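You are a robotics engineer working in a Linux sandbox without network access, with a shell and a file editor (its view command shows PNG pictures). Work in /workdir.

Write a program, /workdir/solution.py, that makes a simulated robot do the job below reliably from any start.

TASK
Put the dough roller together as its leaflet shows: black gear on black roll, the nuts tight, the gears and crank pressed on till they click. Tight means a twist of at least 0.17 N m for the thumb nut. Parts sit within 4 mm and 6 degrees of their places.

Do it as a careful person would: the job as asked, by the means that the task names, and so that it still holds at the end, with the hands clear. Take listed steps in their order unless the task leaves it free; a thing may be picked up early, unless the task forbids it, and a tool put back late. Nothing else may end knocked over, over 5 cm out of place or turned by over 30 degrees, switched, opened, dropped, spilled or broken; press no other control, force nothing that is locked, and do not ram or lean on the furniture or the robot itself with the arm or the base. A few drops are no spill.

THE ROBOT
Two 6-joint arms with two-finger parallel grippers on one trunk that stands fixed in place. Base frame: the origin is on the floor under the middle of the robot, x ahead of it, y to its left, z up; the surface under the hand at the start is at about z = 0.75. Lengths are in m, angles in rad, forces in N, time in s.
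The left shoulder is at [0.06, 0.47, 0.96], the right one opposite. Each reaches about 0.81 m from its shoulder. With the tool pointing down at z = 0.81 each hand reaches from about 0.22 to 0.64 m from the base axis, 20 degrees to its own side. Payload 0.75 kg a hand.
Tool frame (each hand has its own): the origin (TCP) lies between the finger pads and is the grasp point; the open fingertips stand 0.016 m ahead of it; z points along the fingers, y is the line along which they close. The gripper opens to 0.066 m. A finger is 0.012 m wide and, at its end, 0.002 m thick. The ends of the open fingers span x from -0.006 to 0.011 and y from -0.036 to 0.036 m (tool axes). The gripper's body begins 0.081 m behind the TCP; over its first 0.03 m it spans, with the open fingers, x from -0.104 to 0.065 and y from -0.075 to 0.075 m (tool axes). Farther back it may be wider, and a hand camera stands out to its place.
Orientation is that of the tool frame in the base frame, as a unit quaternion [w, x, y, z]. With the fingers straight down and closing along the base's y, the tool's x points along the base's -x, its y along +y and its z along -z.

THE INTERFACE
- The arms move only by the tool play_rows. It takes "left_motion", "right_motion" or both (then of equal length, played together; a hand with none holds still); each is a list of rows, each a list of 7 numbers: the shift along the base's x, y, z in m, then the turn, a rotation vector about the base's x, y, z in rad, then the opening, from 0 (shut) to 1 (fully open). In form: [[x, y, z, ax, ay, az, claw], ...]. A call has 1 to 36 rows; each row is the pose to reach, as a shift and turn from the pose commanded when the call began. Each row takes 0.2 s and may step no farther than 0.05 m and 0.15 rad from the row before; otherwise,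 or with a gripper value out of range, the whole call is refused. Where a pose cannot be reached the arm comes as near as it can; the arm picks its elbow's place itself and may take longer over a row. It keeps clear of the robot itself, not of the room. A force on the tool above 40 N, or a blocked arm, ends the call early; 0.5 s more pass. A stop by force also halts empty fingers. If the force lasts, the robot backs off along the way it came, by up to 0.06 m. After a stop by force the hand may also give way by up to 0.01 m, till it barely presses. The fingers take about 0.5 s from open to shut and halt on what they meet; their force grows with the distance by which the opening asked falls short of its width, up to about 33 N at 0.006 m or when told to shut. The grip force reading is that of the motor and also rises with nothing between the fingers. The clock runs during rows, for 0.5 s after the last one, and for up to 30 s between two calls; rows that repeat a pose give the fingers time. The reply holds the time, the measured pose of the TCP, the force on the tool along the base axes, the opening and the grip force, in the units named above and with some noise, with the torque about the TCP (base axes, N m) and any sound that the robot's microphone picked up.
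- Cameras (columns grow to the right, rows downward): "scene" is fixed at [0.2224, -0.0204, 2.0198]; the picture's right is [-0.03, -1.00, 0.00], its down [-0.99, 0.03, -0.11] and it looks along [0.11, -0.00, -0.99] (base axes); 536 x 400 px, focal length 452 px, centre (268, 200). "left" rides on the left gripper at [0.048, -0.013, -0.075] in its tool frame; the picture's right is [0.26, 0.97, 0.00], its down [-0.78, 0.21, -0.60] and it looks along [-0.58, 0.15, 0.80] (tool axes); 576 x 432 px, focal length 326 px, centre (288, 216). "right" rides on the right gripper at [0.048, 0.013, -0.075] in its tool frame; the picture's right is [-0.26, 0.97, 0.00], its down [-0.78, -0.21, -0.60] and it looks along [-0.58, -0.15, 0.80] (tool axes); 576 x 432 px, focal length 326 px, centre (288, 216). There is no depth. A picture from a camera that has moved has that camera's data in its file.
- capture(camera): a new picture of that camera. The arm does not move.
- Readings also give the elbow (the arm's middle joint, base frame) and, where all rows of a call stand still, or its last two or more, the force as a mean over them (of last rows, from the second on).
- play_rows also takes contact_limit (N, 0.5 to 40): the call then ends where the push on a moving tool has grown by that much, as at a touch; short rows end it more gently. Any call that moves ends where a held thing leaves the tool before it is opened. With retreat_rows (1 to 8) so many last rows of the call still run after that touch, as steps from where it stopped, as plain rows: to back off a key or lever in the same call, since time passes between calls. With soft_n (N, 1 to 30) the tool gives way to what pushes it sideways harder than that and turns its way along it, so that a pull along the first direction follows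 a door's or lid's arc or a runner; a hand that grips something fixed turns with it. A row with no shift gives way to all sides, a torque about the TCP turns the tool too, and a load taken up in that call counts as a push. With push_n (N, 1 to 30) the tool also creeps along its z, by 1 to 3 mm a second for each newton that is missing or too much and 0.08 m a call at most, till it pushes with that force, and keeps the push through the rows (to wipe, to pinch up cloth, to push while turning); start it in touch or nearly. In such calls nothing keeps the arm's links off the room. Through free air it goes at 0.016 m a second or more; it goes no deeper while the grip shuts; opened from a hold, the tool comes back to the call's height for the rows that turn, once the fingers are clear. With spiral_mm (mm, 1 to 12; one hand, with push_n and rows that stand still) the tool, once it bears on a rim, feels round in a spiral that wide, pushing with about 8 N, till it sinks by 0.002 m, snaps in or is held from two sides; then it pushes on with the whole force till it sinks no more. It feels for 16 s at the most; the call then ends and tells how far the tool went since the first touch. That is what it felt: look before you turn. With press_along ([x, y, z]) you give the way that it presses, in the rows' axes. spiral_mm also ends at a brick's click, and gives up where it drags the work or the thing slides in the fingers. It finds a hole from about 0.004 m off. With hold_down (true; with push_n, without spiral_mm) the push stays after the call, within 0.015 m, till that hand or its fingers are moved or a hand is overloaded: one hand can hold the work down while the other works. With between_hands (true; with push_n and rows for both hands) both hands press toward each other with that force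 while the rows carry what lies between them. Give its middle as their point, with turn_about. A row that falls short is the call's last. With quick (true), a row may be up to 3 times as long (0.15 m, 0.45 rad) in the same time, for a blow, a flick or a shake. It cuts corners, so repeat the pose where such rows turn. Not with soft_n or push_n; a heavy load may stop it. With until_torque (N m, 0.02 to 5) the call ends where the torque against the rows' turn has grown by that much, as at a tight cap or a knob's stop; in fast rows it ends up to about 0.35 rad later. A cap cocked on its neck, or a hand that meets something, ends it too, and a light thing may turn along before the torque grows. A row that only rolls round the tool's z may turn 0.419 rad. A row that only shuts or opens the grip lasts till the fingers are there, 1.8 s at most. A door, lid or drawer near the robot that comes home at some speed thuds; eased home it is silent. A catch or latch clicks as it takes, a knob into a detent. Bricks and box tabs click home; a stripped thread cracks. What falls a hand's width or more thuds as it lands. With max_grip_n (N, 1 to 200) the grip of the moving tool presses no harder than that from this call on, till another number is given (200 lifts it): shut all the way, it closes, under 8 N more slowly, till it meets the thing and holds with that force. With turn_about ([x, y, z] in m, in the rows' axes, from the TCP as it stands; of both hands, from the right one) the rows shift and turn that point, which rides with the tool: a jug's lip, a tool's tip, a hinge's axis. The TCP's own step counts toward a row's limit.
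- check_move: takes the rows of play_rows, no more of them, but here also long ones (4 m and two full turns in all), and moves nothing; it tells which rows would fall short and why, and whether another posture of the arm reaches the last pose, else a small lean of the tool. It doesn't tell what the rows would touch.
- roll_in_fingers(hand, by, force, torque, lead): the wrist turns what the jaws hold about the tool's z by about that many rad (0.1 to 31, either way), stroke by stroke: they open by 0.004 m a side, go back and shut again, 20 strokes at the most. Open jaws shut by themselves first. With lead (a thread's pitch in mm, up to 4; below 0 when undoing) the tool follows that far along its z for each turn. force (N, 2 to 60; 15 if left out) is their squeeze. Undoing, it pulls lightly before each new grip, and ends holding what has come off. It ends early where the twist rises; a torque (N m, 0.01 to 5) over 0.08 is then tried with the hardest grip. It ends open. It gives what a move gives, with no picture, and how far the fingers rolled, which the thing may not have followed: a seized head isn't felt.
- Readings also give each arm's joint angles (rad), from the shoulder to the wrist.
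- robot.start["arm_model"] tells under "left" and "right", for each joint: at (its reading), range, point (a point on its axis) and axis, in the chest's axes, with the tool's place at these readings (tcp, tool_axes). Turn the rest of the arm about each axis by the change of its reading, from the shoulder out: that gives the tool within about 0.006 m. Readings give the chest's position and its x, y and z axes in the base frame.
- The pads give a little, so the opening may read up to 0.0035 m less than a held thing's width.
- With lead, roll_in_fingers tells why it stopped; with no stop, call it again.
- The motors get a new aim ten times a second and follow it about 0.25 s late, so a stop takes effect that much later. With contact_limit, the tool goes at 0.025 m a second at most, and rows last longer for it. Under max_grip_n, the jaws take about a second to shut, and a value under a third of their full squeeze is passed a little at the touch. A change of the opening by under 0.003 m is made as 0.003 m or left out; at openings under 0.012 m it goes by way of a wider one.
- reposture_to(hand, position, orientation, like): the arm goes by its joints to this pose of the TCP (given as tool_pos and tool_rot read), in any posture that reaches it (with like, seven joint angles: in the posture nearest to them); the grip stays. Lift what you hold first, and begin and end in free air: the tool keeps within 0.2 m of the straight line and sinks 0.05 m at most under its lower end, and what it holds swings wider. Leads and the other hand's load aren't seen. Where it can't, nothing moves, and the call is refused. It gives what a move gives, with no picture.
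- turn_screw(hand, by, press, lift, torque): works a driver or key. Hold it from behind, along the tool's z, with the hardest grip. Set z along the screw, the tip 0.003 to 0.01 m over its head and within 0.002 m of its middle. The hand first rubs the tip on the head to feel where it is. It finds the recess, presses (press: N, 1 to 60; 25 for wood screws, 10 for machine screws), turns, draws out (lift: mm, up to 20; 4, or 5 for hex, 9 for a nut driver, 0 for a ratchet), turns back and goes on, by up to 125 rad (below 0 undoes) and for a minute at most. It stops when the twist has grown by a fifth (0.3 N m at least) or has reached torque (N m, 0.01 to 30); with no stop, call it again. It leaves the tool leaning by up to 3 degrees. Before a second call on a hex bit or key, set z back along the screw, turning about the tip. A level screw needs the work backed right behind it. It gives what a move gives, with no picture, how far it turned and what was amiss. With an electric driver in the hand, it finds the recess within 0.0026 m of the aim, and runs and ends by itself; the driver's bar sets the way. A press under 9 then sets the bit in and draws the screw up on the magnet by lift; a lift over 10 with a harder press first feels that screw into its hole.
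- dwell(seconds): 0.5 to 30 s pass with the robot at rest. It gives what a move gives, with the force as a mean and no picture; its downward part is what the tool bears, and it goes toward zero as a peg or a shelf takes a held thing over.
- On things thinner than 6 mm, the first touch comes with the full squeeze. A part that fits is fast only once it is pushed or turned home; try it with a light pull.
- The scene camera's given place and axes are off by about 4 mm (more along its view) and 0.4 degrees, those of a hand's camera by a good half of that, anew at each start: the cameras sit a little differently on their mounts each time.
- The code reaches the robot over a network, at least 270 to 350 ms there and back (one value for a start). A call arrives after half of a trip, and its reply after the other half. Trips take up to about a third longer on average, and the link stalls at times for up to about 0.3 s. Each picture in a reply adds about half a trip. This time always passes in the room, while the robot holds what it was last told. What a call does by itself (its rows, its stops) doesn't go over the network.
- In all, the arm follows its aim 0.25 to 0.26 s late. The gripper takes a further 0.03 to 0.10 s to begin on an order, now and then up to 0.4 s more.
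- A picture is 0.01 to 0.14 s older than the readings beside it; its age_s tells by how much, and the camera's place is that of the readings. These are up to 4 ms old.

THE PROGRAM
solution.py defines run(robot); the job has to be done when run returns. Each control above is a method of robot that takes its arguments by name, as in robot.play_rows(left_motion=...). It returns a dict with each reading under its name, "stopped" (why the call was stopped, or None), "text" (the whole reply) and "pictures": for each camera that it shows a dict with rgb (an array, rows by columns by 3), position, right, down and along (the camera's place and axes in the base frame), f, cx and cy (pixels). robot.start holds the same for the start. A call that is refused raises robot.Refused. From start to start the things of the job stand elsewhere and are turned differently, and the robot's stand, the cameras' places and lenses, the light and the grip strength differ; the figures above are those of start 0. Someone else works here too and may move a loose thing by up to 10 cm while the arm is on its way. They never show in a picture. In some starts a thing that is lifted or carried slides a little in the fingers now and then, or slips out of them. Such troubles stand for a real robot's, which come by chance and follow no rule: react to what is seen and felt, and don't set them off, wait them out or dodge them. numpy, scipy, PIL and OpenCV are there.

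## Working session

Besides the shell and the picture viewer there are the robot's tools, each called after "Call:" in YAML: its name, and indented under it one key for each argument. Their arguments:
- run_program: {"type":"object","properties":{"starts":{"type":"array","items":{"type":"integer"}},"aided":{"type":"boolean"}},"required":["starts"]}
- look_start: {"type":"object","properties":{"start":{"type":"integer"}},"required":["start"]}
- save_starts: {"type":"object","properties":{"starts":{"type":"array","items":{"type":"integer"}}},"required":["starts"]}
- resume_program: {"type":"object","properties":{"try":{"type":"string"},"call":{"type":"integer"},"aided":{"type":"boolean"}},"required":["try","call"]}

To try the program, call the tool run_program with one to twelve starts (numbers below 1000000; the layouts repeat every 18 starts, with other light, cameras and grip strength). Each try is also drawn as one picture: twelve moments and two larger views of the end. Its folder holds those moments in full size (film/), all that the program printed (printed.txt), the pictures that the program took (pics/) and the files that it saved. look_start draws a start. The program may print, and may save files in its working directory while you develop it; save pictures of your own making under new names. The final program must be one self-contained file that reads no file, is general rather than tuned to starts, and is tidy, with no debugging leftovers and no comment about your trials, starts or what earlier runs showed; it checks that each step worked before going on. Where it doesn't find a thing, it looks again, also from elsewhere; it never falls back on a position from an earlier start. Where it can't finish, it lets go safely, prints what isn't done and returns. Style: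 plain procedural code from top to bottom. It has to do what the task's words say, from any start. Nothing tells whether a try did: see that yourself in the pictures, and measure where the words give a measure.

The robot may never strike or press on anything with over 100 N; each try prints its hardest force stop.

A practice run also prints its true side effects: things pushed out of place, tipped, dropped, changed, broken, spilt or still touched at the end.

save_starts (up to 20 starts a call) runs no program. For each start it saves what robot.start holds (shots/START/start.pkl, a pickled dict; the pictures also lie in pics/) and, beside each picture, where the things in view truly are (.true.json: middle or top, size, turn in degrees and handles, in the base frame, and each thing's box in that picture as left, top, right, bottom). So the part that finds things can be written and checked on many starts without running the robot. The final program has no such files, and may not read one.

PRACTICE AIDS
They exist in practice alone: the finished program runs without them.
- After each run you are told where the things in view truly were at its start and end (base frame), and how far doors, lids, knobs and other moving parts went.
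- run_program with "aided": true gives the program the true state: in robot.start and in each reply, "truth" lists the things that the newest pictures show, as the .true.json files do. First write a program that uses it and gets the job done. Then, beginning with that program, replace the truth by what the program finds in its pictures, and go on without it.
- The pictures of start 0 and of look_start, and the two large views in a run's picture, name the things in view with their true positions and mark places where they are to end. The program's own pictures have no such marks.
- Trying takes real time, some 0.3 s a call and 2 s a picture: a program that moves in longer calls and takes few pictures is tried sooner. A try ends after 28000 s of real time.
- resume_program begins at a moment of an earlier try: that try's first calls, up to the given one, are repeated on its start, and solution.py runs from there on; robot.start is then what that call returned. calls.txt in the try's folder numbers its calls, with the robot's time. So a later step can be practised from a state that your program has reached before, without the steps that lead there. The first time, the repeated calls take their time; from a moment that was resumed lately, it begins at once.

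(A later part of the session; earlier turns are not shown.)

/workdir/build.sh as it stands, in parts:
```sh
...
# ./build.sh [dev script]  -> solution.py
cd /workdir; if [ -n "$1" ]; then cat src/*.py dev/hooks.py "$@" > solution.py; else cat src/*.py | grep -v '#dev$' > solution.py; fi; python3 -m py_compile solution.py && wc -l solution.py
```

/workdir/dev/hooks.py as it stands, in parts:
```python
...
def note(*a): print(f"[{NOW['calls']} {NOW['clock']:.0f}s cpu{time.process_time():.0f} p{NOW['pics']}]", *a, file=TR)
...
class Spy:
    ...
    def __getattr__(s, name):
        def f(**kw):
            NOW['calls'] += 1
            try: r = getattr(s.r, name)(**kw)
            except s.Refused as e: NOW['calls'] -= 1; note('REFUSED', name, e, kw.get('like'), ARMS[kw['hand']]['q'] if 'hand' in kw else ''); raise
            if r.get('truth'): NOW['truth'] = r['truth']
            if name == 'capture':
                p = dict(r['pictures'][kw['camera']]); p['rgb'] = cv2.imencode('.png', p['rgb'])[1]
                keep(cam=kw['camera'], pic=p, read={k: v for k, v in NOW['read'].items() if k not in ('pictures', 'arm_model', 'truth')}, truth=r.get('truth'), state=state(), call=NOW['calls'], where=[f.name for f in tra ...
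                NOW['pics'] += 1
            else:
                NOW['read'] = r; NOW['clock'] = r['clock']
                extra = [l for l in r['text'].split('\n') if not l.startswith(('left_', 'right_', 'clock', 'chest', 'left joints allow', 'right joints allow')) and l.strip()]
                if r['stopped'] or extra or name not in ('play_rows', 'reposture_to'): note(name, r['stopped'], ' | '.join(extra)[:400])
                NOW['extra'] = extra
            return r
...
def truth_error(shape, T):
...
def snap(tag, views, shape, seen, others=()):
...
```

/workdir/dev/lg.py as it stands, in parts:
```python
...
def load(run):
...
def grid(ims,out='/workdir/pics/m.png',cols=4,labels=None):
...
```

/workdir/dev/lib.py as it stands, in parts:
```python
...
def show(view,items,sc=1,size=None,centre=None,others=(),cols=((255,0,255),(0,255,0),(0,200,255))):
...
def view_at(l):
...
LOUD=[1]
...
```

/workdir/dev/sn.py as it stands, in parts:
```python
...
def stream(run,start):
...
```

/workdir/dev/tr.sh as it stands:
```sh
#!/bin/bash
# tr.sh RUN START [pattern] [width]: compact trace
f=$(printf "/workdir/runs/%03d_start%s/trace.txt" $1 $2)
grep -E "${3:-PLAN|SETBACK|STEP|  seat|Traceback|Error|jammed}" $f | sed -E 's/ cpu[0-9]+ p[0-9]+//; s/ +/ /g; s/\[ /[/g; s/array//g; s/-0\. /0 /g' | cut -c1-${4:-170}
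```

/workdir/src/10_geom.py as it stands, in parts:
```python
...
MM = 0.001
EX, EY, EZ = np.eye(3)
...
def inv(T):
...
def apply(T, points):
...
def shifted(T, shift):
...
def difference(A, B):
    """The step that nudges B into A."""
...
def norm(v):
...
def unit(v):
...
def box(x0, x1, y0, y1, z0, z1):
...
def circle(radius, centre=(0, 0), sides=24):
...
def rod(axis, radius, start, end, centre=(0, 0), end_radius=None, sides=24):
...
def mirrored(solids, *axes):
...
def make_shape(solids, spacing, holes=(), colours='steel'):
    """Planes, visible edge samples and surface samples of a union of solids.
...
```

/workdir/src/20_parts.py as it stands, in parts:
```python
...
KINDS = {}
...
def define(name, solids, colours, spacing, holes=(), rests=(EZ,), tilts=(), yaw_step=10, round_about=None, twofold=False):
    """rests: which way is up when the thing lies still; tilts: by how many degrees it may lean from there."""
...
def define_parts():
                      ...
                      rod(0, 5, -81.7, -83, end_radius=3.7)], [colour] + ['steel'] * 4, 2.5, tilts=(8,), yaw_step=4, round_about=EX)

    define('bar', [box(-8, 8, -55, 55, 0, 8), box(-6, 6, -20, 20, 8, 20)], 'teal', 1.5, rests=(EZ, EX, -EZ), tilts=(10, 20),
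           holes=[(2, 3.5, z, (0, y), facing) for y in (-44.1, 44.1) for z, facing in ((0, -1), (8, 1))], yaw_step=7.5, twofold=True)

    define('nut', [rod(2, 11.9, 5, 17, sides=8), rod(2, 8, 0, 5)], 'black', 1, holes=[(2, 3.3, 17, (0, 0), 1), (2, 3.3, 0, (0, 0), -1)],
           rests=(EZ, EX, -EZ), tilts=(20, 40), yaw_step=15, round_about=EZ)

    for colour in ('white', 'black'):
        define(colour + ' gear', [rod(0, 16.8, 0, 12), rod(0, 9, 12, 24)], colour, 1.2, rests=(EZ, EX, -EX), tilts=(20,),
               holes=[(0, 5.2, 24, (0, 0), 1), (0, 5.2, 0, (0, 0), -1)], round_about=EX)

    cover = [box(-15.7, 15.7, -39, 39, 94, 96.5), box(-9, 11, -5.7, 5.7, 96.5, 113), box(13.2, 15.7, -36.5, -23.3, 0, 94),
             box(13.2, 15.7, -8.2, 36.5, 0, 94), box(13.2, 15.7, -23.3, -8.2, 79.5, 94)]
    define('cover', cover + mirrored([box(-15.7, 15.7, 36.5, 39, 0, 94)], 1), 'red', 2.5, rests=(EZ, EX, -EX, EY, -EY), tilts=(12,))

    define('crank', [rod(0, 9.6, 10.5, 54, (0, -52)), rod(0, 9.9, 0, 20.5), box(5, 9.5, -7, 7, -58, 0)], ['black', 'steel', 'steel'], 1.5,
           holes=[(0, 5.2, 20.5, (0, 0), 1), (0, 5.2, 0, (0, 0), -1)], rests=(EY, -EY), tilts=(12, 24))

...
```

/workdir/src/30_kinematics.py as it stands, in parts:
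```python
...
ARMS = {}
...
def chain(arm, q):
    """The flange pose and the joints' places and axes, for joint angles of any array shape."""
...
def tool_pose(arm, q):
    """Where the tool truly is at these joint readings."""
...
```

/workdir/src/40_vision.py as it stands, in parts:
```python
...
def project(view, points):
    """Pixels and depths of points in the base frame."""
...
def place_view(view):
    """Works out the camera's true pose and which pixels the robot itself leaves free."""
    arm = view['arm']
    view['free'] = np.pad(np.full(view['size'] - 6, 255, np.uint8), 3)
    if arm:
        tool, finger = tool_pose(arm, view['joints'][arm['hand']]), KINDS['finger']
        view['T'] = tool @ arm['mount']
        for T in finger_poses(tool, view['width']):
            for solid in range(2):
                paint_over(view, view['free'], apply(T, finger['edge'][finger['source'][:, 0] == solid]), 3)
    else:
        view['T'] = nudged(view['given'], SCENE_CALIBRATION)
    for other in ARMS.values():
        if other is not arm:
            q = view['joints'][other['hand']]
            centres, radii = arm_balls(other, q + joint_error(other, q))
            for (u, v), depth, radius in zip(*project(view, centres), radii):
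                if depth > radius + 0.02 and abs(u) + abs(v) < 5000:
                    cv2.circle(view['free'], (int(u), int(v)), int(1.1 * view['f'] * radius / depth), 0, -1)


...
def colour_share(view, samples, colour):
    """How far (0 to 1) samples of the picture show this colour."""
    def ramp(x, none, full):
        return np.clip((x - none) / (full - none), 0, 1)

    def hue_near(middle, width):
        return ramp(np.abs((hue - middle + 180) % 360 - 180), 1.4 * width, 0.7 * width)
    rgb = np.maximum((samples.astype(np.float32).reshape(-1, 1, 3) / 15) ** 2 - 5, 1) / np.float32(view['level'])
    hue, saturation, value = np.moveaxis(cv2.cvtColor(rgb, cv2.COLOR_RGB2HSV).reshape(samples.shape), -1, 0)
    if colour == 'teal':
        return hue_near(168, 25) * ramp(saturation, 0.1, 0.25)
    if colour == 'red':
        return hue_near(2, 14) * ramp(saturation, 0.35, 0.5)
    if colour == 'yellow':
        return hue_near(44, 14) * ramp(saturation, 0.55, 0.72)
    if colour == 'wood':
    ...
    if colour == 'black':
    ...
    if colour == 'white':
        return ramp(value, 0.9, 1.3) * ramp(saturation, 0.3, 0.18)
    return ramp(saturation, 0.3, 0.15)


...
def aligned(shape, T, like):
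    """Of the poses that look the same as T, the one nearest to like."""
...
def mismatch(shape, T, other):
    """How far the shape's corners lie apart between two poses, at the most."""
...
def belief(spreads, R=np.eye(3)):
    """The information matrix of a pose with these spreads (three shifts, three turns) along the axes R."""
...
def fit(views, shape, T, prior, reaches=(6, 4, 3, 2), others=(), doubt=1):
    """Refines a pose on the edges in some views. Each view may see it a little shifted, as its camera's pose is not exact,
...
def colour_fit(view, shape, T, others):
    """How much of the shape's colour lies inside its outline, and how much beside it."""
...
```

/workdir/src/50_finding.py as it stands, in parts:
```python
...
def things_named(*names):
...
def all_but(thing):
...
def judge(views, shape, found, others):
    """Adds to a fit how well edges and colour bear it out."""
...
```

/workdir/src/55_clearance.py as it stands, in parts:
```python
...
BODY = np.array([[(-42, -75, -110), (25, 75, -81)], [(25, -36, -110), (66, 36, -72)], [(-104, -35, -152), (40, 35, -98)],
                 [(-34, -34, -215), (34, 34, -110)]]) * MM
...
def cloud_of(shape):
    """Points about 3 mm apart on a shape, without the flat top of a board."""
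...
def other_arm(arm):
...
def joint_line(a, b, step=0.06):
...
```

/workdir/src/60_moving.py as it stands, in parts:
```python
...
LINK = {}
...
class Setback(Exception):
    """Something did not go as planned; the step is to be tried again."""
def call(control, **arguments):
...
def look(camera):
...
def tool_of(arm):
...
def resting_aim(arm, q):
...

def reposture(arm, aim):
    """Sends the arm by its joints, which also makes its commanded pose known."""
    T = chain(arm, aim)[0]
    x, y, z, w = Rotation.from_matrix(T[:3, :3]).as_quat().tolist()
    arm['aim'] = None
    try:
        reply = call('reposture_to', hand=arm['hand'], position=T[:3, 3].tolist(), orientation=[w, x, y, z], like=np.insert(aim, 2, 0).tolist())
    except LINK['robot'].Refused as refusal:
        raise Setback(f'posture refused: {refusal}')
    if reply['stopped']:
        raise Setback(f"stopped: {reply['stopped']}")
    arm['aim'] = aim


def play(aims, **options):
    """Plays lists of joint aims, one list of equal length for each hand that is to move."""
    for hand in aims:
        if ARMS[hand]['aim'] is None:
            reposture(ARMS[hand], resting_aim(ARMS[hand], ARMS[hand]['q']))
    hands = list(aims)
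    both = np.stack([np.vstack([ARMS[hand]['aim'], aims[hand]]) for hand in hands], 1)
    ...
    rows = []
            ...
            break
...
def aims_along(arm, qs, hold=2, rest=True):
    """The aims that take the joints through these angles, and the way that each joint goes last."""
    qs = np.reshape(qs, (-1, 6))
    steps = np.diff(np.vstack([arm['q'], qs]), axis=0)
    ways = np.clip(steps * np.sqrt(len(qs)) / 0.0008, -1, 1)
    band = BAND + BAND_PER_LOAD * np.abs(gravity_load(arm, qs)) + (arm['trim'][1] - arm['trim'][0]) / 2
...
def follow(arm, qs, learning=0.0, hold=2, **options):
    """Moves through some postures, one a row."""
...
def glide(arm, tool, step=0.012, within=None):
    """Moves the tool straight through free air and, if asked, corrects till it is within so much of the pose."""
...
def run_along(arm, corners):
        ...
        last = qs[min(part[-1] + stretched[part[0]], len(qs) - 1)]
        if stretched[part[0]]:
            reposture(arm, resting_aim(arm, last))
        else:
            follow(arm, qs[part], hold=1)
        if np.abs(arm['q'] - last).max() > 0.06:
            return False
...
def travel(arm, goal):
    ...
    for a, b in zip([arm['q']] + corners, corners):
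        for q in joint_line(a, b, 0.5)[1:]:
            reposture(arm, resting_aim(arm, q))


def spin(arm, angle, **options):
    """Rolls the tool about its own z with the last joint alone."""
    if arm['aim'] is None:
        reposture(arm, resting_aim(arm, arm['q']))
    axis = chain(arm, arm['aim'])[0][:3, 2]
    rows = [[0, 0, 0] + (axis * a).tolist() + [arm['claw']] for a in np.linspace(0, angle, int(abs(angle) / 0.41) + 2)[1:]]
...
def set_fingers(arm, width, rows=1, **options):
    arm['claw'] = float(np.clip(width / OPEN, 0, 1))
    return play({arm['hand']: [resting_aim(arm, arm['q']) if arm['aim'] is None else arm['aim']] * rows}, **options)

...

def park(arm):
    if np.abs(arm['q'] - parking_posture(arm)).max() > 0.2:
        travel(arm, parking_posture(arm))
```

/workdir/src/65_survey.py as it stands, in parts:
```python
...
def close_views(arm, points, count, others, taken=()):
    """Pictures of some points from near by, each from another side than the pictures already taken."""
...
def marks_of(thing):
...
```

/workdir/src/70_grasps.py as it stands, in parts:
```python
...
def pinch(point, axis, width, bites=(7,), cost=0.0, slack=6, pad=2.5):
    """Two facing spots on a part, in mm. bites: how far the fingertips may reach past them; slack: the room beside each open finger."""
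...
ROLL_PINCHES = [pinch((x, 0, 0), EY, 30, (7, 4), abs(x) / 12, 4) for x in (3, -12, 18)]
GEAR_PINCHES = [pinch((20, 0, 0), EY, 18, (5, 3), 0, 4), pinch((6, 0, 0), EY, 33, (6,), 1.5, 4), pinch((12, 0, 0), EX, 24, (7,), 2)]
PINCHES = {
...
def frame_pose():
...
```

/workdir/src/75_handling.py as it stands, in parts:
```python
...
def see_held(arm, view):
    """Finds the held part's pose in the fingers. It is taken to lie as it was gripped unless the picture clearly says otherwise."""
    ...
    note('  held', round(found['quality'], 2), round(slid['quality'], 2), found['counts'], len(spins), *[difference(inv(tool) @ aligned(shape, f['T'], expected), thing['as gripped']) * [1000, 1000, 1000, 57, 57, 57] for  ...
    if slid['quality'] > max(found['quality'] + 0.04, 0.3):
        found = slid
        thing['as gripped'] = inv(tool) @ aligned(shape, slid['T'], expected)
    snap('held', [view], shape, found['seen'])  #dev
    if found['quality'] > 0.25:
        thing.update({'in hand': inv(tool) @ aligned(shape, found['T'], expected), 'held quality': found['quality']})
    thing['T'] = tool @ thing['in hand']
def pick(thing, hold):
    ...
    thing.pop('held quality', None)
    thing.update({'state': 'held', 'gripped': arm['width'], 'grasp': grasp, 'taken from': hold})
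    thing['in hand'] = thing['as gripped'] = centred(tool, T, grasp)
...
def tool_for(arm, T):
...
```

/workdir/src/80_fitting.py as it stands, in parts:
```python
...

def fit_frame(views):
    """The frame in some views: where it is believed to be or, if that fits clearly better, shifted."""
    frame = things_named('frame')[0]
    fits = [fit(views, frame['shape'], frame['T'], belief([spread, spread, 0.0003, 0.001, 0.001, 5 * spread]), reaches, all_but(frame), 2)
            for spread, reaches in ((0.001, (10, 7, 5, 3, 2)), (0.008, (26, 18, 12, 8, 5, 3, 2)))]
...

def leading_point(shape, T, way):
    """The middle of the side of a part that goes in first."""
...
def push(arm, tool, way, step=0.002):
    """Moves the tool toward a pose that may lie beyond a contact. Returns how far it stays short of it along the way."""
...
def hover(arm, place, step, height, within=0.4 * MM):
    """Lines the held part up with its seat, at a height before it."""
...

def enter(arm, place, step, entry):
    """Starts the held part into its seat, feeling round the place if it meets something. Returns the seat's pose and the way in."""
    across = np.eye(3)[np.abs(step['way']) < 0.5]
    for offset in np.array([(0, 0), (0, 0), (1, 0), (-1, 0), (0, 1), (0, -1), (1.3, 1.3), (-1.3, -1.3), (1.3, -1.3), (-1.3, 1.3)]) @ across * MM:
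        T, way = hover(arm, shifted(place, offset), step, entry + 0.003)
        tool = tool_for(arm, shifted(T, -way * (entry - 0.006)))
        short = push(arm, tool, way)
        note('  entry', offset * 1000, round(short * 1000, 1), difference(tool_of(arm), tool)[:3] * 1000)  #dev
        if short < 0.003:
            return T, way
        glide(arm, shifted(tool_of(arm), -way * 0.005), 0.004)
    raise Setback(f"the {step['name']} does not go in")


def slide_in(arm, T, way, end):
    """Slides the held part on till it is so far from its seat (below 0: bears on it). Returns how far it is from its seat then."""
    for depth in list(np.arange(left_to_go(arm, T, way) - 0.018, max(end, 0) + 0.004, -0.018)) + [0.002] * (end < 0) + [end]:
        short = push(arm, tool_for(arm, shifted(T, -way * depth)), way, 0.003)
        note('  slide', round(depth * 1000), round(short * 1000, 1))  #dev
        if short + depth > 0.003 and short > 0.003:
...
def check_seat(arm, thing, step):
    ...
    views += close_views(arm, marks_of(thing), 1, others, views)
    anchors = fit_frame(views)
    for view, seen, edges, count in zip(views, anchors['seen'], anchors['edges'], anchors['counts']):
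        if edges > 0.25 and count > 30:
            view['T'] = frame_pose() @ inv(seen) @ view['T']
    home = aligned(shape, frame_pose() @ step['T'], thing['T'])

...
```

```bash
cd /workdir && cp -r src bak/src_c7a && python3 - <<'E'
import sys;sys.path.insert(0,'dev');from ed import *
sub('20',"[rod(0, 16.8, 0, 12), rod(0, 9, 12, 24)]","[rod(0, 16.65, 0, 12), rod(0, 9.9, 12, 23.7)]")
sub('20',"holes=[(0, 5.2, 24, (0, 0), 1), (0, 5.2, 0, (0, 0), -1)], round_about=EX)","holes=[(0, 5.05, 23.7, (0, 0), 1), (0, 5.05, 0, (0, 0), -1)], round_about=EX)")
sub('70',"pinch((20, 0, 0), EY, 18, (5, 3), 0, 4)","pinch((19.5, 0, 0), EY, 19.8, (5, 3), 0, 4)")
sub('70',"pinch((12, 0, 0), EX, 24, (7,), 2)","pinch((11.85, 0, 0), EX, 23.7, (7,), 2)")
sub('40',"ramp(value, 0.9, 1.3) * ramp(saturation, 0.3, 0.18)","ramp(value, 0.7, 1.05) * ramp(saturation, 0.3, 0.18)")
E
cat dev/w4.py | head -40; dev/tr.sh 18 9 "inspect|sight|held|grip|entry|PLAN|frame" 200 | awk -F'[][ ]' '$2>1019' | head -40
```

```text
from lib import *
L=[l for l in stream(18,9) if 'pic' in l];S={}
for nm,groups in (('white gear',((1022,1025),(1028,1033),(1043,1049),(1190,1198))),('black gear',((979,989),))):
  for a,b in groups:
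    V=[view_at(l) for l in L if a<=l['call']<=b];l=[l for l in L if l['call']>=b][0];enter_state(l);t=things_named(nm)[0];S.setdefault(nm,[]).append((V,t['T'],all_but(t)))
def model(p,c):
    r,h,w,l,b=p;return dict(KINDS['white gear'],**make_shape([rod(0,r,0,w),rod(0,h,w,l)],1.2,[(0,b,l,(0,0),1),(0,b,0,(0,0),-1)],c),tint=c)
def fits(sh,nm,blur):
    o=[]
    for V,T,ot in S[nm]:
        for v in V: v['blur']=blur
        o.append(judge(V,sh,fit(V,sh,T,belief([.01,.01,.01,.1,.1,.1]),(9,6,4,3,2),ot,1.),ot))
    return o
for nm in S:
  for blur in (.01,1):
    for f in fits(KINDS[nm],nm,blur): print(nm,blur,apply(f['T'],KINDS[nm]['middle'])*1000,f['T'][:3,0],f['growths'],f['edges'],round(f['quality'],2))
  p=np.array([16.8,9,12,24,5.2]);sc=lambda p:np.mean([f['edges']@f['counts']/f['counts'].sum() for f in fits(model(p,nm[:5]),nm,.01)]);best=sc(p)
  for st in (.4,.25,.15):
    for k in range(5):
        for sg in (1,-1):
            for _ in range(3):
                q=p.copy();q[k]+=sg*st;s=sc(q)
                if s>best: best,p=s,q
                else: break
  print(p,best);sh=model(p,nm[:5])
  for f in fits(sh,nm,1): print(nm,apply(f['T'],sh['middle'])*1000,f['T'][:3,0],f['growths'],f['edges'],round(f['quality'],2),np.mean([colour_fit(v,sh,T,()) for v,T in zip(S[nm][0][0],f['seen'])],0))
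[1023 2357s] inspect white gear 0.4 at [495. -461. 779.] up [0.05 -0.05 1. ] err [-4. -2. 4.] tilt 87
[1025 2362s] inspect white gear 0.47 at [494. -461. 779.] up [0.06 0.1 0.99] err [-5. -2. 4.] tilt 87
[1025 2362s] PLAN white gear 0.8 right [20. 0. 0.] [0.3 0.5 -0.81] [0. 0.5 -0.87] [87. -15.5]
[1027 2368s] sight 0.28 193 [0.04 -0.99 -0.19]
[1031 2382s] inspect white gear 0.44 at [495. -461. 779.] up [0.05 0.16 0.99] err [-4. -2. 4.] tilt 87
[1033 2387s] inspect white gear 0.38 at [495. -461. 778.] up [0.05 0.15 0.99] err [-4. -2. 3.] tilt 87
[1046 2425s] inspect white gear 0.44 at [494. -462. 780.] up [0.07 0.11 0.99] err [-5. -3. 5.] tilt 87
[1049 2437s] inspect white gear 0.45 at [495. -461. 779.] up [0.06 0.09 0.99] err [-4. -2. 4.] tilt 87
[1049 2437s] PLAN white gear 0.8 right [20. 0. 0.] [0.29 0.5 -0.81] [0. 0.5 -0.87] [87. -15.5]
[1051 2444s] sight 0.27 194 [0.32 -0.27 -0.74]
[1055 2456s] inspect white gear 0.42 at [496. -461. 776.] up [0.01 0.16 0.99] err [-3. -2. 1.] tilt 87
[1057 2460s] inspect white gear 0.43 at [495. -461. 778.] up [0.03 -0.14 0.99] err [-4. -2. 3.] tilt 87
[1070 2496s] inspect white gear 0.38 at [494. -461. 779.] up [0.05 -0.08 1. ] err [-5. -2. 4.] tilt 87
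[1072 2501s] inspect white gear 0.38 at [494. -461. 778.] up [0.05 0.07 1. ] err [-5. -2. 3.] tilt 87
[1105 2594s] inspect white gear 0.46 at [495. -461. 779.] up [0.05 -0.1 0.99] err [-4. -2. 4.] tilt 87
[1107 2601s] inspect white gear 0.39 at [494. -461. 777.] up [0.04 -0.04 1. ] err [-5. -2. 2.] tilt 87
[1137 2692s] inspect white gear 0.38 at [495. -461. 779.] up [0.06 -0.22 0.97] err [-4. -2. 4.] tilt 87
[1139 2699s] inspect white gear 0.43 at [495. -461. 778.] up [0.04 0.02 1. ] err [-4. -2. 3.] tilt 87
[1139 2699s] PLAN white gear 0.9 right [20. 0. 0.] [0.44 0.51 -0.74] [0. 0.5 -0.87] [87. -15.5]
[1147 2718s] sight 0.27 188 [0.28 0.23 -0.16]
[1153 2733s] inspect white gear 0.41 at [494. -461. 779.] up [0.06 -0.01 1. ] err [-5. -2. 4.] tilt 87
[1155 2738s] inspect white gear 0.37 at [495. -461. 779.] up [0.07 0.01 1. ] err [-4. -2. 4.] tilt 87
[1167 2768s] inspect white gear 0.44 at [495. -462. 781.] up [0.07 -0.16 0.99] err [-4. -3. 6.] tilt 87
[1170 2779s] inspect white gear 0.52 at [494. -461. 780.] up [0.06 -0.18 0.98] err [-5. -2. 5.] tilt 87
[1170 2779s] PLAN white gear 0.8 right [20. 0. 0.] [0.28 0.5 -0.82] [0. 0.5 -0.87] [87. -15.5]
[1172 2787s] sight 0.28 197 [0 -0.7 -1.38]
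[1176 2798s] inspect white gear 0.4 at [494. -462. 778.] up [0.01 -0.18 0.98] err [-5. -3. 3.] tilt 87
[1178 2803s] inspect white gear 0.44 at [494. -462. 778.] up [0.05 -0.01 1. ] err [-5. -3. 3.] tilt 87
[1192 2850s] inspect white gear 0.46 at [495. -462. 778.] up [0.05 -0.25 0.97] err [-4. -3. 3.] tilt 87
[1194 2857s] inspect white gear 0.44 at [495. -461. 778.] up [0.06 -0.1 0.99] err [-4. -2. 3.] tilt 87
[1194 2857s] PLAN white gear 1.0 right [20. 0. 0.] [0.36 0.5 -0.79] [0. 0.5 -0.87] [87. -15.5]
[1196 2863s] sight 0.44 202 [-0.57 -0.06 -1.38]
[1198 2866s] sight 0.45 231 [-0.45 -0.02 -1.6 ]
[1202 2874s] grip 18.6 of 18.0
[1204 2877s] held 0.45 0.49 [197] 5 [0.39 -0.25 -0.24 -0.07 0.25 0.12] [1.21 0.47 -1.71 -0.73 0.8 1.26] 18.6
[1206 2881s] held 0.29 0.38 [144] 5 [0.08 0.12 -0.66 -0.02 -0.08 0.04] [0.06 0.09 -1.24 0.19 -1.37 -0.27] 18.6
[1206 2881s] frame 0.67 0.67 [192] [0.17 0.95 -0.05 0.25 0.01 -0.25]
[1212 2891s] held 0.38 0.39 [194] 1 [0.09 -0.05 -0.15 0.04 0.02 -0.07] [0.11 -0.07 -0.23 0.17 0.25 -0.31] 18.6
[1212 2891s] frame 0.65 0.65 [187] [-0.05 0.81 -0.12 0.16 -0.06 -0.19]
[1216 2900s] entry [0. 0. 0.] 3.9 [0.64 -3.9 -0.99]
```

```bash
cd /workdir && cat > dev/w5.py <<'E'
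from lib import *
L=[l for l in stream(18,9) if 'pic' in l];ims=[];lab=[]
for c in (1193,1194,1196,1198,1204,1206,1212):
    ls=[l for l in L if l['call']==c]
    if not ls: continue
    l=ls[0];v=view_at(l);t=things_named('white gear')[0];sh=t['shape'];arm=ARMS['right']
    T=tool_of(arm)@t['in hand'] if arm['held'] else t['T']
    v['blur']=0.3
    f=judge([v],sh,fit([v],sh,T,belief([.004]*3+[.03]*3),(12,9,6,4,3,2),(),.05),())
    tr=[x for x in l['truth'] if 'white' in x['name']];fr=[x for x in l['truth'] if 'frame' in x['name']]
    print(c,apply(T,sh['middle'])*1000,apply(f['T'],sh['middle'])*1000,f['growths'],f['edges'],round(f['quality'],2),colour_fit(v,sh,f['T'],()),[x['centre'] for x in tr+fr],frame_pose()[:3,3])
    ims.append(show(v,[(sh,f['T'])],2.2,(170,170)));lab.append(str(c))
grid(ims,cols=4,labels=lab)
E
python3 dev/w5.py
```

```text
1194 [ 494.35 -461.08  781.2 ] [ 494.4  -459.82  779.3 ] [-0.02] [0.55] 0.5 [np.float32(0.82737714), np.float32(0.015775578)] [[0.499, -0.459, 0.775], [0.401, -0.001, 0.807]] [ 0.4  -0.    0.75]
1196 [ 494.68 -461.19  778.43] [ 493.77 -461.98  779.79] [0.11] [0.64] 0.57 [np.float32(0.7846125), np.float32(0.008686721)] [[0.499, -0.459, 0.775], [0.401, -0.001, 0.807]] [ 0.4  -0.    0.75]
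1198 [ 494.68 -461.19  778.43] [ 493.82 -461.93  779.13] [0.16] [0.56] 0.52 [np.float32(0.8772324), np.float32(0.0146705825)] [[0.499, -0.459, 0.775], [0.401, -0.001, 0.807]] [ 0.4  -0.    0.75]
1204 [ 492.34 -460.26  819.66] [ 491.41 -460.35  822.38] [0.17] [0.62] 0.57 [np.float32(0.84838116), np.float32(0.0062027355)] [[0.496, -0.459, 0.818], [0.401, -0.001, 0.807]] [ 0.4  -0.    0.75]
1206 [ 383.65 -162.77  831.09] [ 384.12 -163.61  833.92] [-0.3] [0.61] 0.45 [np.float32(0.74564666), np.float32(0.51629955)] [[0.384, -0.162, 0.829], [0.401, -0.001, 0.807]] [ 0.4  -0.    0.75]
1212 [ 383.45 -152.93  833.15] [ 383.66 -153.28  834.49] [-0.36] [0.63] 0.47 [np.float32(0.74061716), np.float32(0.47925)] [[0.384, -0.151, 0.83], [0.401, -0.001, 0.807]] [ 0.4  -0.    0.75]
```

View /workdir/pics/m.png

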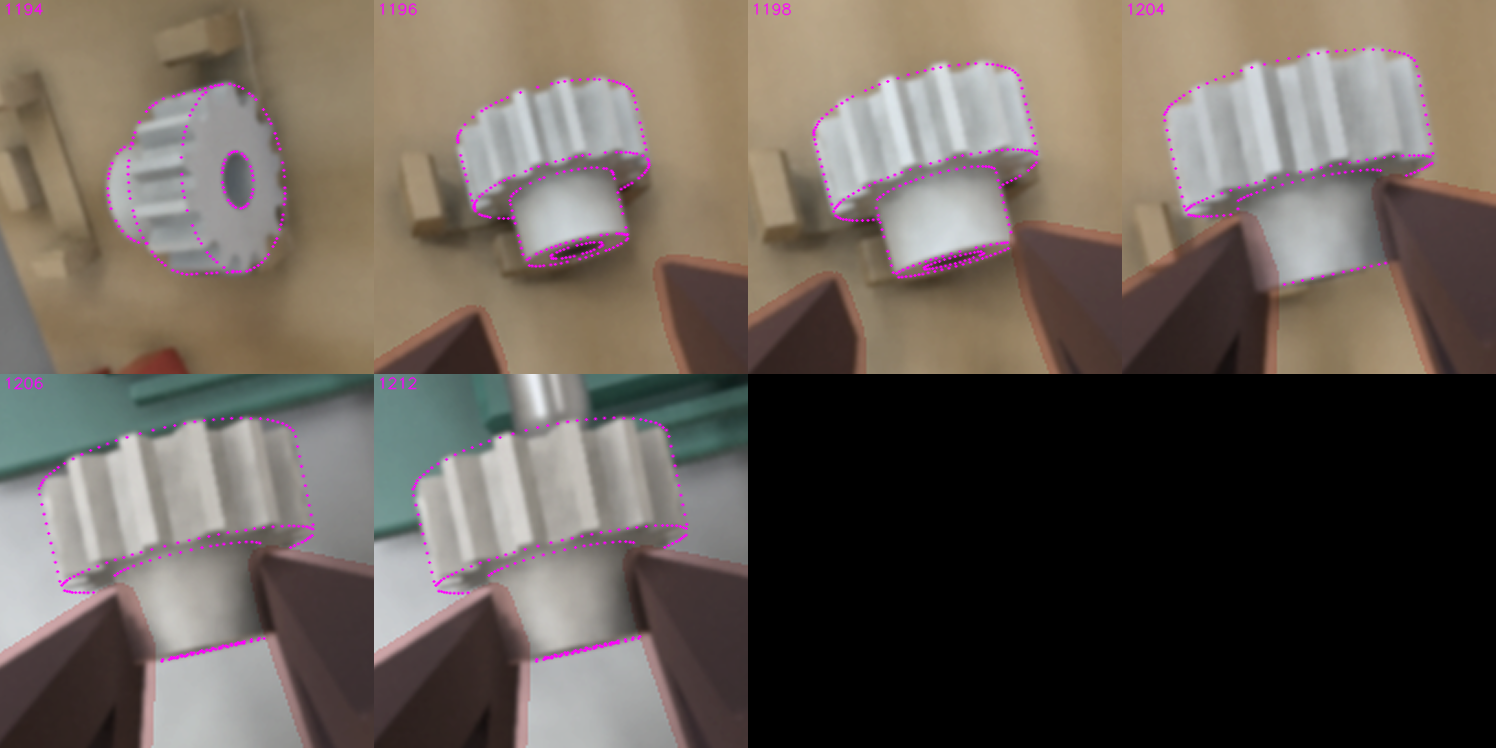

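```bash
cd /workdir && cat > dev/w6.py <<'E'
from lib import *
LOUD[0]=0
L=[l for l in stream(18,9) if 'pic' in l]
for l in L:
    if not (985<l['call']<1020 or 1205<l['call']<1250): continue
    v=view_at(l);nm='black gear' if l['call']<1020 else 'white gear';t=things_named(nm)[0];sh=t['shape'];arm=ARMS['right']
    T=tool_of(arm)@t['in hand'] if arm['held'] else t['T']
    if T[1,3]<-0.2: continue
    a=fit_frame([v]);S=frame_pose()@inv(a['seen'][0]);v['T']=S@v['T'];v['blur']=0.3
    f=judge([v],sh,fit([v],sh,S@T,belief([.004]*3+[.03]*3),(12,9,6,4,3,2),(),.05),())
    tr=[x for x in l['truth'] if nm[:5] in x['name'] and 'gear' in x['name']]
    print(l['call'],l['cam'],'anchor',(apply(S,T[:3,3])-T[:3,3])*1000,'est',apply(S@T,sh['middle'])*1000,'fit',apply(f['T'],sh['middle'])*1000,f['growths'],round(f['quality'],2),[x['centre'] for x in tr],'ray',unit(T[:3,3]-v['T'][:3,3]),round(norm(apply(T,sh['middle'])-v['T'][:3,3])*1000))
print(frame_pose()[:3,3]*1000,[x for x in l['truth'] if 'gear' in x['name'] or 'roll' in x['name']])
E
python3 dev/w6.py | cut -c1-1500
```

```text
999 right anchor [-0.28 -0.44  0.06] est [ 419.45 -138.74  836.  ] fit [ 419.09 -139.15  836.51] [-0.09] 0.67 [] ray [ 0.27  0.75 -0.6 ] 107
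1003 right anchor [ 0.07 -0.74  0.64] est [ 417.12 -126.06  834.73] fit [ 416.76 -126.3   834.98] [-0.1] 0.63 [] ray [ 0.26  0.75 -0.6 ] 107
1017 right anchor [-0.26 -0.61  0.3 ] est [ 417.49 -100.27  835.48] fit [ 416.17 -100.18  837.69] [0.07] 0.59 [] ray [ 0.26  0.64 -0.73] 146
1019 right anchor [-0.21 -0.55  0.01] est [ 417.5  -100.2   835.17] fit [417.08 -98.23 834.62] [-0.1] 0.54 [] ray [-0.23  0.24 -0.94] 179
1206 right anchor [ 0.55 -0.7   0.81] est [ 384.26 -163.47  831.96] fit [ 384.74 -164.29  834.8 ] [-0.3] 0.45 [[0.384, -0.162, 0.829]] ray [-0.13  0.23 -0.97] 101
1212 right anchor [ 0.6  -0.61  0.57] est [ 384.09 -153.54  833.76] fit [ 384.29 -153.88  835.09] [-0.36] 0.47 [[0.384, -0.151, 0.83]] ray [-0.12  0.26 -0.96] 99
1218 right anchor [ 0.33 -0.62  0.64] est [ 385.29 -153.72  830.96] fit [ 385.53 -154.06  832.3 ] [-0.35] 0.48 [[0.385, -0.151, 0.827]] ray [-0.13  0.25 -0.96] 99
1224 right anchor [ 0.55 -0.32  0.74] est [ 382.6  -153.65  832.38] fit [ 382.81 -154.01  833.41] [-0.32] 0.49 [[0.382, -0.151, 0.828]] ray [-0.13  0.25 -0.96] 99
1230 right anchor [ 0.39 -0.45  0.54] est [ 384.68 -154.75  831.15] fit [ 384.88 -155.08  832.44] [-0.31] 0.47 [[0.385, -0.152, 0.827]] ray [-0.12  0.24 -0.96] 99
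1235 right anchor [ 0.56 -0.71  0.67] est [ 384.36 -154.    832.06] fit [ 384.65 -154.34  833.35] [-0.27] 0.48 [[0.384, -0.152, 0.828]] ray [-0.13  0.25 -0.96] 99
1241 right anchor [ 0.47 -0.63  0.68] est [ 383.52 -152.96  833.99] fit [ 383.77 -153.28  835.22] [-0.26] 0.48 [[0.383, -0.151, 0.83]] ray [-0.12  0.25 -0.96] 99
1246 right anchor [ 0.44 -0.55  0.48] est [ 384.79 -154.66  831.38] fit [ 384.97 -154.85  832.22] [-0.03] 0.42 [[0.385, -0.152, 0.828]] ray [-0.13  0.24 -0.96] 99
[401.85  -2.29 749.94] [{'name': 'roller frame', 'centre': [0.401, -0.001, 0.807], 'size': [0.25, 0.15, 0.114], 'yaw': -90.0, 'tilt': 0, 'foot_top_z': [0.75, 0.864]}, {'name': 'drive roll', 'centre': [0.386, -0.024, 0.834], 'size': [0.03, 0.03, 0.22], 'yaw': 1.0, 'tilt': 90, 'foot_top_z': [0.813, 0.855]}, {'name': 'idler roll', 'centre': [0.416, -0.01, 0.834], 'size': [0.03, 0.03, 0.192], 'yaw': 1.0, 'tilt': 90, 'foot_top_z': [0.815, 0.853]}, {'name': 'gear cover', 'centre': [0.656, -0.51, 0.774], 'size': [0.032, 0.078, 0.113], 'yaw': 14.0, 'tilt': 90, 'foot_top_z': [0.758, 0.789]}, {'name': 'white roll gear', 'centre': [0.382, -0.152, 0.828], 'size': [0.03, 0.03, 0.024], 'yaw': -178.0, 'tilt': 89, 'foot_top_z': [0.807, 0.849]}]
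```

```bash
cd /workdir && cat > dev/w7.py <<'E'
from lib import *
LOUD[0]=0
L=[l for l in stream(18,9) if 'pic' in l];ims=[];lab=[]
for l in L:
    if l['call'] not in (1003,1017,1019,1212,1193,1194): continue
    v=view_at(l);nm='black gear' if l['call']<1020 else 'white gear';t=things_named(nm)[0];sh=t['shape'];arm=ARMS['right']
    T=tool_of(arm)@t['in hand'] if arm['held'] else t['T']
    if T[1,3]>-0.2:
        a=fit_frame([v]);S=frame_pose()@inv(a['seen'][0]);v['T']=S@v['T'];T=S@T
    v['blur']=0.3
    f=judge([v],sh,fit([v],sh,T,belief([.004]*3+[.03]*3),(12,9,6,4,3,2),(),.05),())
    ims.append(show(v,[(sh,f['T'])],3.3*norm(T[:3,3]-v['T'][:3,3])/.1,np.array((150,150))*.1/norm(T[:3,3]-v['T'][:3,3]))[:490,:490]);lab.append(str(l['call']))
grid(ims,cols=3,labels=lab)
E
python3 dev/w7.py
```

```text
(no output)
```

View /workdir/pics/m.png

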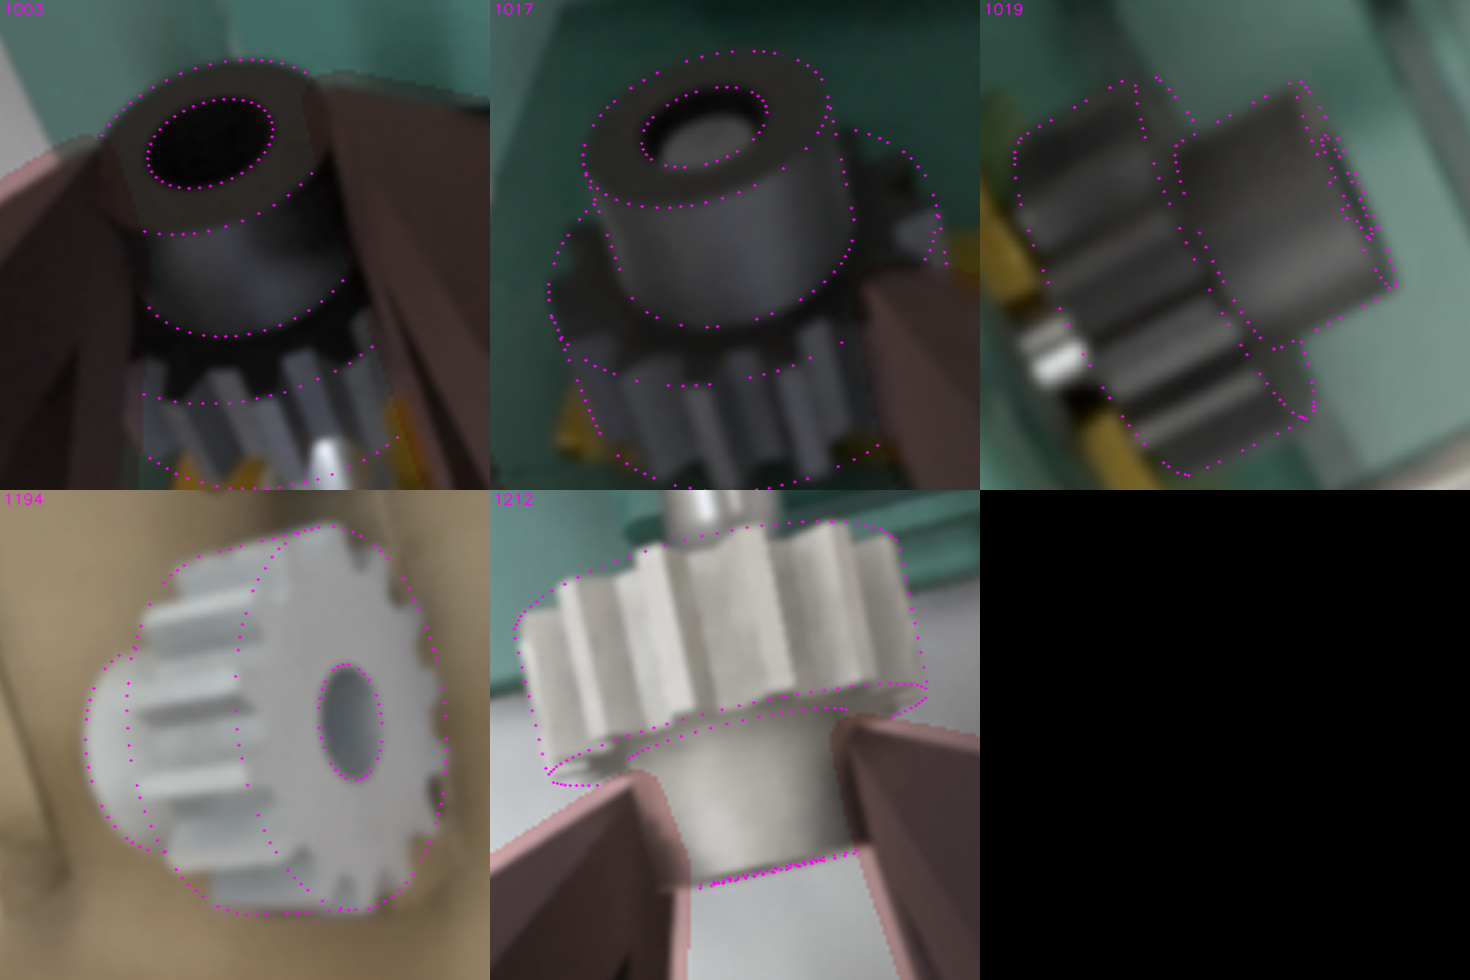

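```bash
cd /workdir && cat > dev/w8.py <<'E'
from lib import *
LOUD[0]=0
L=[l for l in stream(18,9) if 'pic' in l];D={'white held':[],'black shaft':[],'white cradle':[],'black cradle':[]}
for l in L:
    c=l['call'];key='black shaft' if c in (1003,1017,1019) else 'white held' if 1205<c<1250 else 'white cradle' if (1022<=c<=1033 or 1167<=c<=1198) else 'black cradle' if 979<=c<=989 else None
    if not key: continue
    v=view_at(l);nm=key[:5]+' gear';t=things_named(nm)[0];arm=ARMS['right'];T=tool_of(arm)@t['in hand'] if arm['held'] else t['T']
    if T[1,3]>-0.2:
        a=fit_frame([v]);S=frame_pose()@inv(a['seen'][0]);v['T']=S@v['T'];T=S@T
    v['blur']=0.01;T=fit([v],t['shape'],T,belief([.004]*3+[.03]*3),(12,9,6,4,3,2),(),.05)['T']
    z=0.775 if 'cradle' in key else 0.834 if 'shaft' in key else [x for x in l['truth'] if 'white' in x['name']][0]['centre'][2]
    m=apply(T,t['shape']['middle']);ray=unit(m-v['T'][:3,3]);d=(z-m[2])/ray[2]
    D[key].append((v,shifted(T,ray*d),ray,d/norm(m-v['T'][:3,3])))
for k in D: print(k,np.array([d[3] for d in D[k]])*100)
def model(p,c):
    r,h,w,l,b=p;return dict(KINDS['white gear'],**make_shape([rod(0,r,0,w),rod(0,h,w,l)],1.2,[(0,b,l,(0,0),1),(0,b,0,(0,0),-1)],c),tint=c)
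def score(p,key):
    sh=model(p,key[:5]);o=[]
    for v,T,ray,_ in D[key]:
        a=unit(np.cross(ray,EX));f=fit([v],sh,T,belief([.002,.002,.00005,.03,.03,.03],np.c_[a,np.cross(ray,a),ray]),(5,3,2,2),(),.02);o.append(f['edges'][0])
    return np.mean(o)
for key in D:
  p=np.array([17.3,10.2,12.2,24.3,5.2]);best=score(p,key)
  for st in (.4,.25,.12):
    for k in range(5):
        for sg in (1,-1):
            for _ in range(3):
                q=p.copy();q[k]+=sg*st;s=score(q,key)
                if s>best: best,p=s,q
                else: break
  print(key,p,best)
E
time python3 dev/w8.py
```

```text
white held [5.72 4.81 5.05 5.35 5.33 5.39 5.24 4.29]
black shaft [1.35 3.51 0.27]
white cradle [3.56 4.31 5.52 3.82 4.21 3.76 4.7  4.42 5.5  4.05 4.13 4.87 2.35 1.79 2.35 1.61 4.13 4.55 3.91 3.91 4.14]
black cradle [1.92 2.38 1.65 3.85 4.99]
white held [17.43 10.67 11.8  24.3   6.4 ] 0.6453766649385537
black shaft [16.78 10.07 12.2  24.3   5.2 ] 0.6524499777483149
white cradle [17.42 10.45 12.45 24.7   5.2 ] 0.7146548983112366
black cradle [17.18 10.2  11.8  24.05  5.2 ] 0.6430091338681013
real	0m16.765s
user	0m18.874s
sys	0m0.186s
```

```bash
cd /workdir && python3 - <<'E'
import sys;sys.path.insert(0,'dev');from ed import *
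sub('20',"""    for colour in ('white', 'black'):
        define(colour + ' gear', [rod(0, 16.65, 0, 12), rod(0, 9.9, 12, 23.7)], colour, 1.2, rests=(EZ, EX, -EX), tilts=(20,),
               holes=[(0, 5.05, 23.7, (0, 0), 1), (0, 5.05, 0, (0, 0), -1)], round_about=EX)""","""    for colour, radius in (('white', 17.45), ('black', 17.2)):
        define(colour + ' gear', [rod(0, radius, 0, 12), rod(0, radius - 6.95, 12, 24.2)], colour, 1.2, rests=(EZ, EX, -EX), tilts=(20,),
               holes=[(0, 5.2, 24.2, (0, 0), 1), (0, 5.2, 0, (0, 0), -1)], round_about=EX)""")
sub('70',"pinch((19.5, 0, 0), EY, 19.8, (5, 3), 0, 4), pinch((6, 0, 0), EY, 33, (6,), 1.5, 4), pinch((11.85, 0, 0), EX, 23.7, (7,), 2)","pinch((19.5, 0, 0), EY, 20.7, (5, 3), 0, 4), pinch((6, 0, 0), EY, 34, (6,), 1.5, 4), pinch((12.1, 0, 0), EX, 24.2, (7,), 2)")
# the other arm's fingers are not masked while they hold something
sub('40',"""            for (u, v), depth, radius in zip(*project(view, centres), radii):
""","""            for (u, v), depth, radius in zip(*project(view, centres), radii[:-3] if other['held'] else radii):
""")
sub('55',"""    qs = np.reshape(qs, (-1, 6))
    tools = tool_pose(arm, qs)
""","""    qs, load = np.reshape(qs, (-1, 6)), other_arm(arm)['held']
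    tools = tool_pose(arm, qs)
    if load:
        cloud = np.vstack([cloud, apply(load['T'], cloud_of(load['shape']))])
""")
sub('60',"""def park(arm):
    if np.abs""","""def park(arm):
    if not arm['held'] and np.abs""")
sub('60',"""        if stretched[part[0]]:
            reposture(arm, resting_aim(arm, last))
        else:
            follow(arm, qs[part], hold=1)
""","""        if not (stretched[part[0]] and reposture(arm, resting_aim(arm, last))):
            follow(arm, np.vstack([qs[part[:-1]], last]), hold=1)
""")
fn('60','reposture','''
def reposture(arm, aim):
    """Sends the arm by its joints, which also makes its commanded pose known. Returns whether it agreed to go."""
    T = chain(arm, aim)[0]
    x, y, z, w = Rotation.from_matrix(T[:3, :3]).as_quat().tolist()
    try:
        reply = call('reposture_to', hand=arm['hand'], position=T[:3, 3].tolist(), orientation=[w, x, y, z], like=np.insert(aim, 2, 0).tolist())
    except LINK['robot'].Refused:
        return False
    arm['aim'] = None if reply['stopped'] else aim
    if reply['stopped']:
        raise Setback(f"stopped: {reply['stopped']}")
    return True


def take_aim(arm):
    """Makes sure that the arm's commanded pose is known; failing all else, it is taken to be where the arm rests."""
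    if arm['aim'] is None and not reposture(arm, resting_aim(arm, arm['q'])):
        arm['aim'] = resting_aim(arm, arm['q'])
''')
sub('60',"""        if ARMS[hand]['aim'] is None:
            reposture(ARMS[hand], resting_aim(ARMS[hand], ARMS[hand]['q']))
""","""        take_aim(ARMS[hand])
""")
sub('60',"""    if arm['aim'] is None:
        reposture(arm, resting_aim(arm, arm['q']))
    axis""","""    take_aim(arm)
    axis""")
sub('60',"""        for q in joint_line(a, b, 0.5)[1:]:
            reposture(arm, resting_aim(arm, q))
""","""        if not all(reposture(arm, resting_aim(arm, q)) for q in joint_line(a, b, 0.5)[1:]):
            raise Setback('the arm finds no way')
""")
sub('60',"""    return play({arm['hand']: [resting_aim(arm, arm['q']) if arm['aim'] is None else arm['aim']] * rows}, **options)""","""    take_aim(arm)
    return play({arm['hand']: [arm['aim']] * rows}, **options)""")
# correction from the second look
sub('75',"""        thing['as gripped'] = inv(tool) @ aligned(shape, slid['T'], expected)
""","""        if mismatch(shape, slid['T'], found['T']) > 0.002:
            thing['correction'] = np.eye(4)
        found = slid
        thing['as gripped'] = inv(tool) @ aligned(shape, slid['T'], expected)
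""")
sub('75',"""0.04, 0.3):
        found = slid
""","""0.04, 0.3):
""")
sub('75',"""        thing.update({'in hand': inv(tool) @ aligned(shape, found['T'], expected), 'held quality': found['quality']})""","""        thing.update({'in hand': inv(tool) @ aligned(shape, found['T'], expected) @ thing['correction'], 'held quality': found['quality']})""")
sub('75',"""'grasp': grasp, 'taken from': hold})""","""'grasp': grasp, 'taken from': hold, 'correction': np.eye(4)})""")
sub('80',"""def leading_point(""",'''def anchor(views):
    """Sets the cameras' poses right by the frame in their pictures."""
    found = fit_frame(views)
    for view, seen, edges, count in zip(views, found['seen'], found['edges'], found['counts']):
        if edges > 0.25 and count > 30:
            view['T'] = frame_pose() @ inv(seen) @ view['T']


def second_look(arm):
    """One camera tells badly how far off the held part is. The other hand's looks from the side, and the part's pose is corrected."""
    thing, helper = arm['held'], other_arm(arm)
    fingers = [solid + EY * arm['width'] / 2 for solid in KINDS['finger']['solids']]
    gripper = dict(shape=make_shape(mirrored(fingers, 1) + [box(*(corners.T.ravel() / MM)) for corners in BODY], 20), T=tool_of(arm))
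    others = all_but(thing) + [gripper]
    views = close_views(helper, marks_of(thing), 2, others, [dict(T=tool_of(arm) @ arm['mount'])])
    views.append(look(arm['hand']))
    see_held(arm, views[-1])
    in_camera = inv(views[-1]['T']) @ thing['T']
    anchor(views, [gripper])
    own = views[-1]['T'] @ in_camera
    fits = [judge(views, thing['shape'], fit(views, thing['shape'], own, belief([0.004] * 3 + [0.03] * 3), reaches, others, 0.5), others)
            for reaches in ((6, 4, 3, 2), (14, 10, 7, 5, 3, 2))]
    found = max(fits, key=lambda f: f['quality'])
    note('  second look', round(found['quality'], 2), found['counts'], found['edges'], difference(inv(frame_pose()) @ aligned(thing['shape'], found['T'], own), inv(frame_pose()) @ own) * [1000, 1000, 1000, 57, 57, 57], truth_error(thing['shape'], found['T']))  #dev
    snap('second', views, thing['shape'], found['seen'], others)  #dev
    if found['quality'] > 0.3 and found['counts'][:-1].sum() > 25:
        change = inv(own) @ aligned(thing['shape'], found['T'], own)
        thing.update({'correction': thing['correction'] @ change, 'in hand': thing['in hand'] @ change})
    park(helper)


def leading_point(''')
sub('80',"def anchor(views):","def anchor(views, others=()):")
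sub('80',"    found = fit_frame(views)\n","    found = fit_frame(views, others)\n")
sub('80',"def fit_frame(views):","def fit_frame(views, others=()):")
sub('80',"reaches, all_but(frame), 2)","reaches, all_but(frame) + list(others), 2)")
sub('80',"""    anchors = fit_frame(views)
    for view, seen, edges, count in zip(views, anchors['seen'], anchors['edges'], anchors['counts']):
        if edges > 0.25 and count > 30:
            view['T'] = frame_pose() @ inv(seen) @ view['T']
""","""    anchor(views)
""")
fn('80','enter','''
def enter(arm, place, step, entry):
    """Starts the held part into its seat, feeling round the place if it meets something. Returns the seat's pose and the way in."""
    across = np.eye(3)[np.abs(step['way']) < 0.5]
    rounds = [(0, 0)] * 3 + list(circle(1.5, sides=4)) + list(circle(3, sides=8))
    for attempt, offset in enumerate(np.array(rounds) @ across * MM):
        if attempt == 1 or (attempt == 0 and FORCE_SECOND[0]):  #dev
            second_look(arm)  #dev
        elif False:  #dev
            pass  #dev
        T, way = hover(arm, shifted(place, offset), step, entry + 0.003)
        tool = tool_for(arm, shifted(T, -way * (entry - 0.006)))
        short = push(arm, tool, way)
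        note('  entry', offset * 1000, round(short * 1000, 1), difference(tool_of(arm), tool)[:3] * 1000)  #dev
        if short < 0.003:
            return T, way
        glide(arm, shifted(tool_of(arm), -way * 0.006), 0.004)
    raise Setback(f"the {step['name']} does not go in")
''')
sub('80',"""        if attempt == 1 or (attempt == 0 and FORCE_SECOND[0]):  #dev
            second_look(arm)  #dev
        elif False:  #dev
            pass  #dev
""","""        if attempt == 0 and step['name'] in FORCE_SECOND: hover(arm, place, step, entry + 0.003); second_look(arm)  #dev
        if attempt == 1:
            second_look(arm)
""")
open('dev/hooks.py','a').write("FORCE_SECOND = []\n")
E
grep -n "reposture(" src/*.py
```

```text
src/60_moving.py:37:def reposture(arm, aim):
src/60_moving.py:53:    if arm['aim'] is None and not reposture(arm, resting_aim(arm, arm['q'])):
src/60_moving.py:169:        if not (stretched[part[0]] and reposture(arm, resting_aim(arm, last))):
src/60_moving.py:186:        if not all(reposture(arm, resting_aim(arm, q)) for q in joint_line(a, b, 0.5)[1:]):
src/65_survey.py:66:        reposture(arm, resting_aim(arm, arm['q']) - (0, 0.15, 0, 0, 0, 0))
src/65_survey.py:67:        reposture(arm, resting_aim(arm, parking_posture(arm)))
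```

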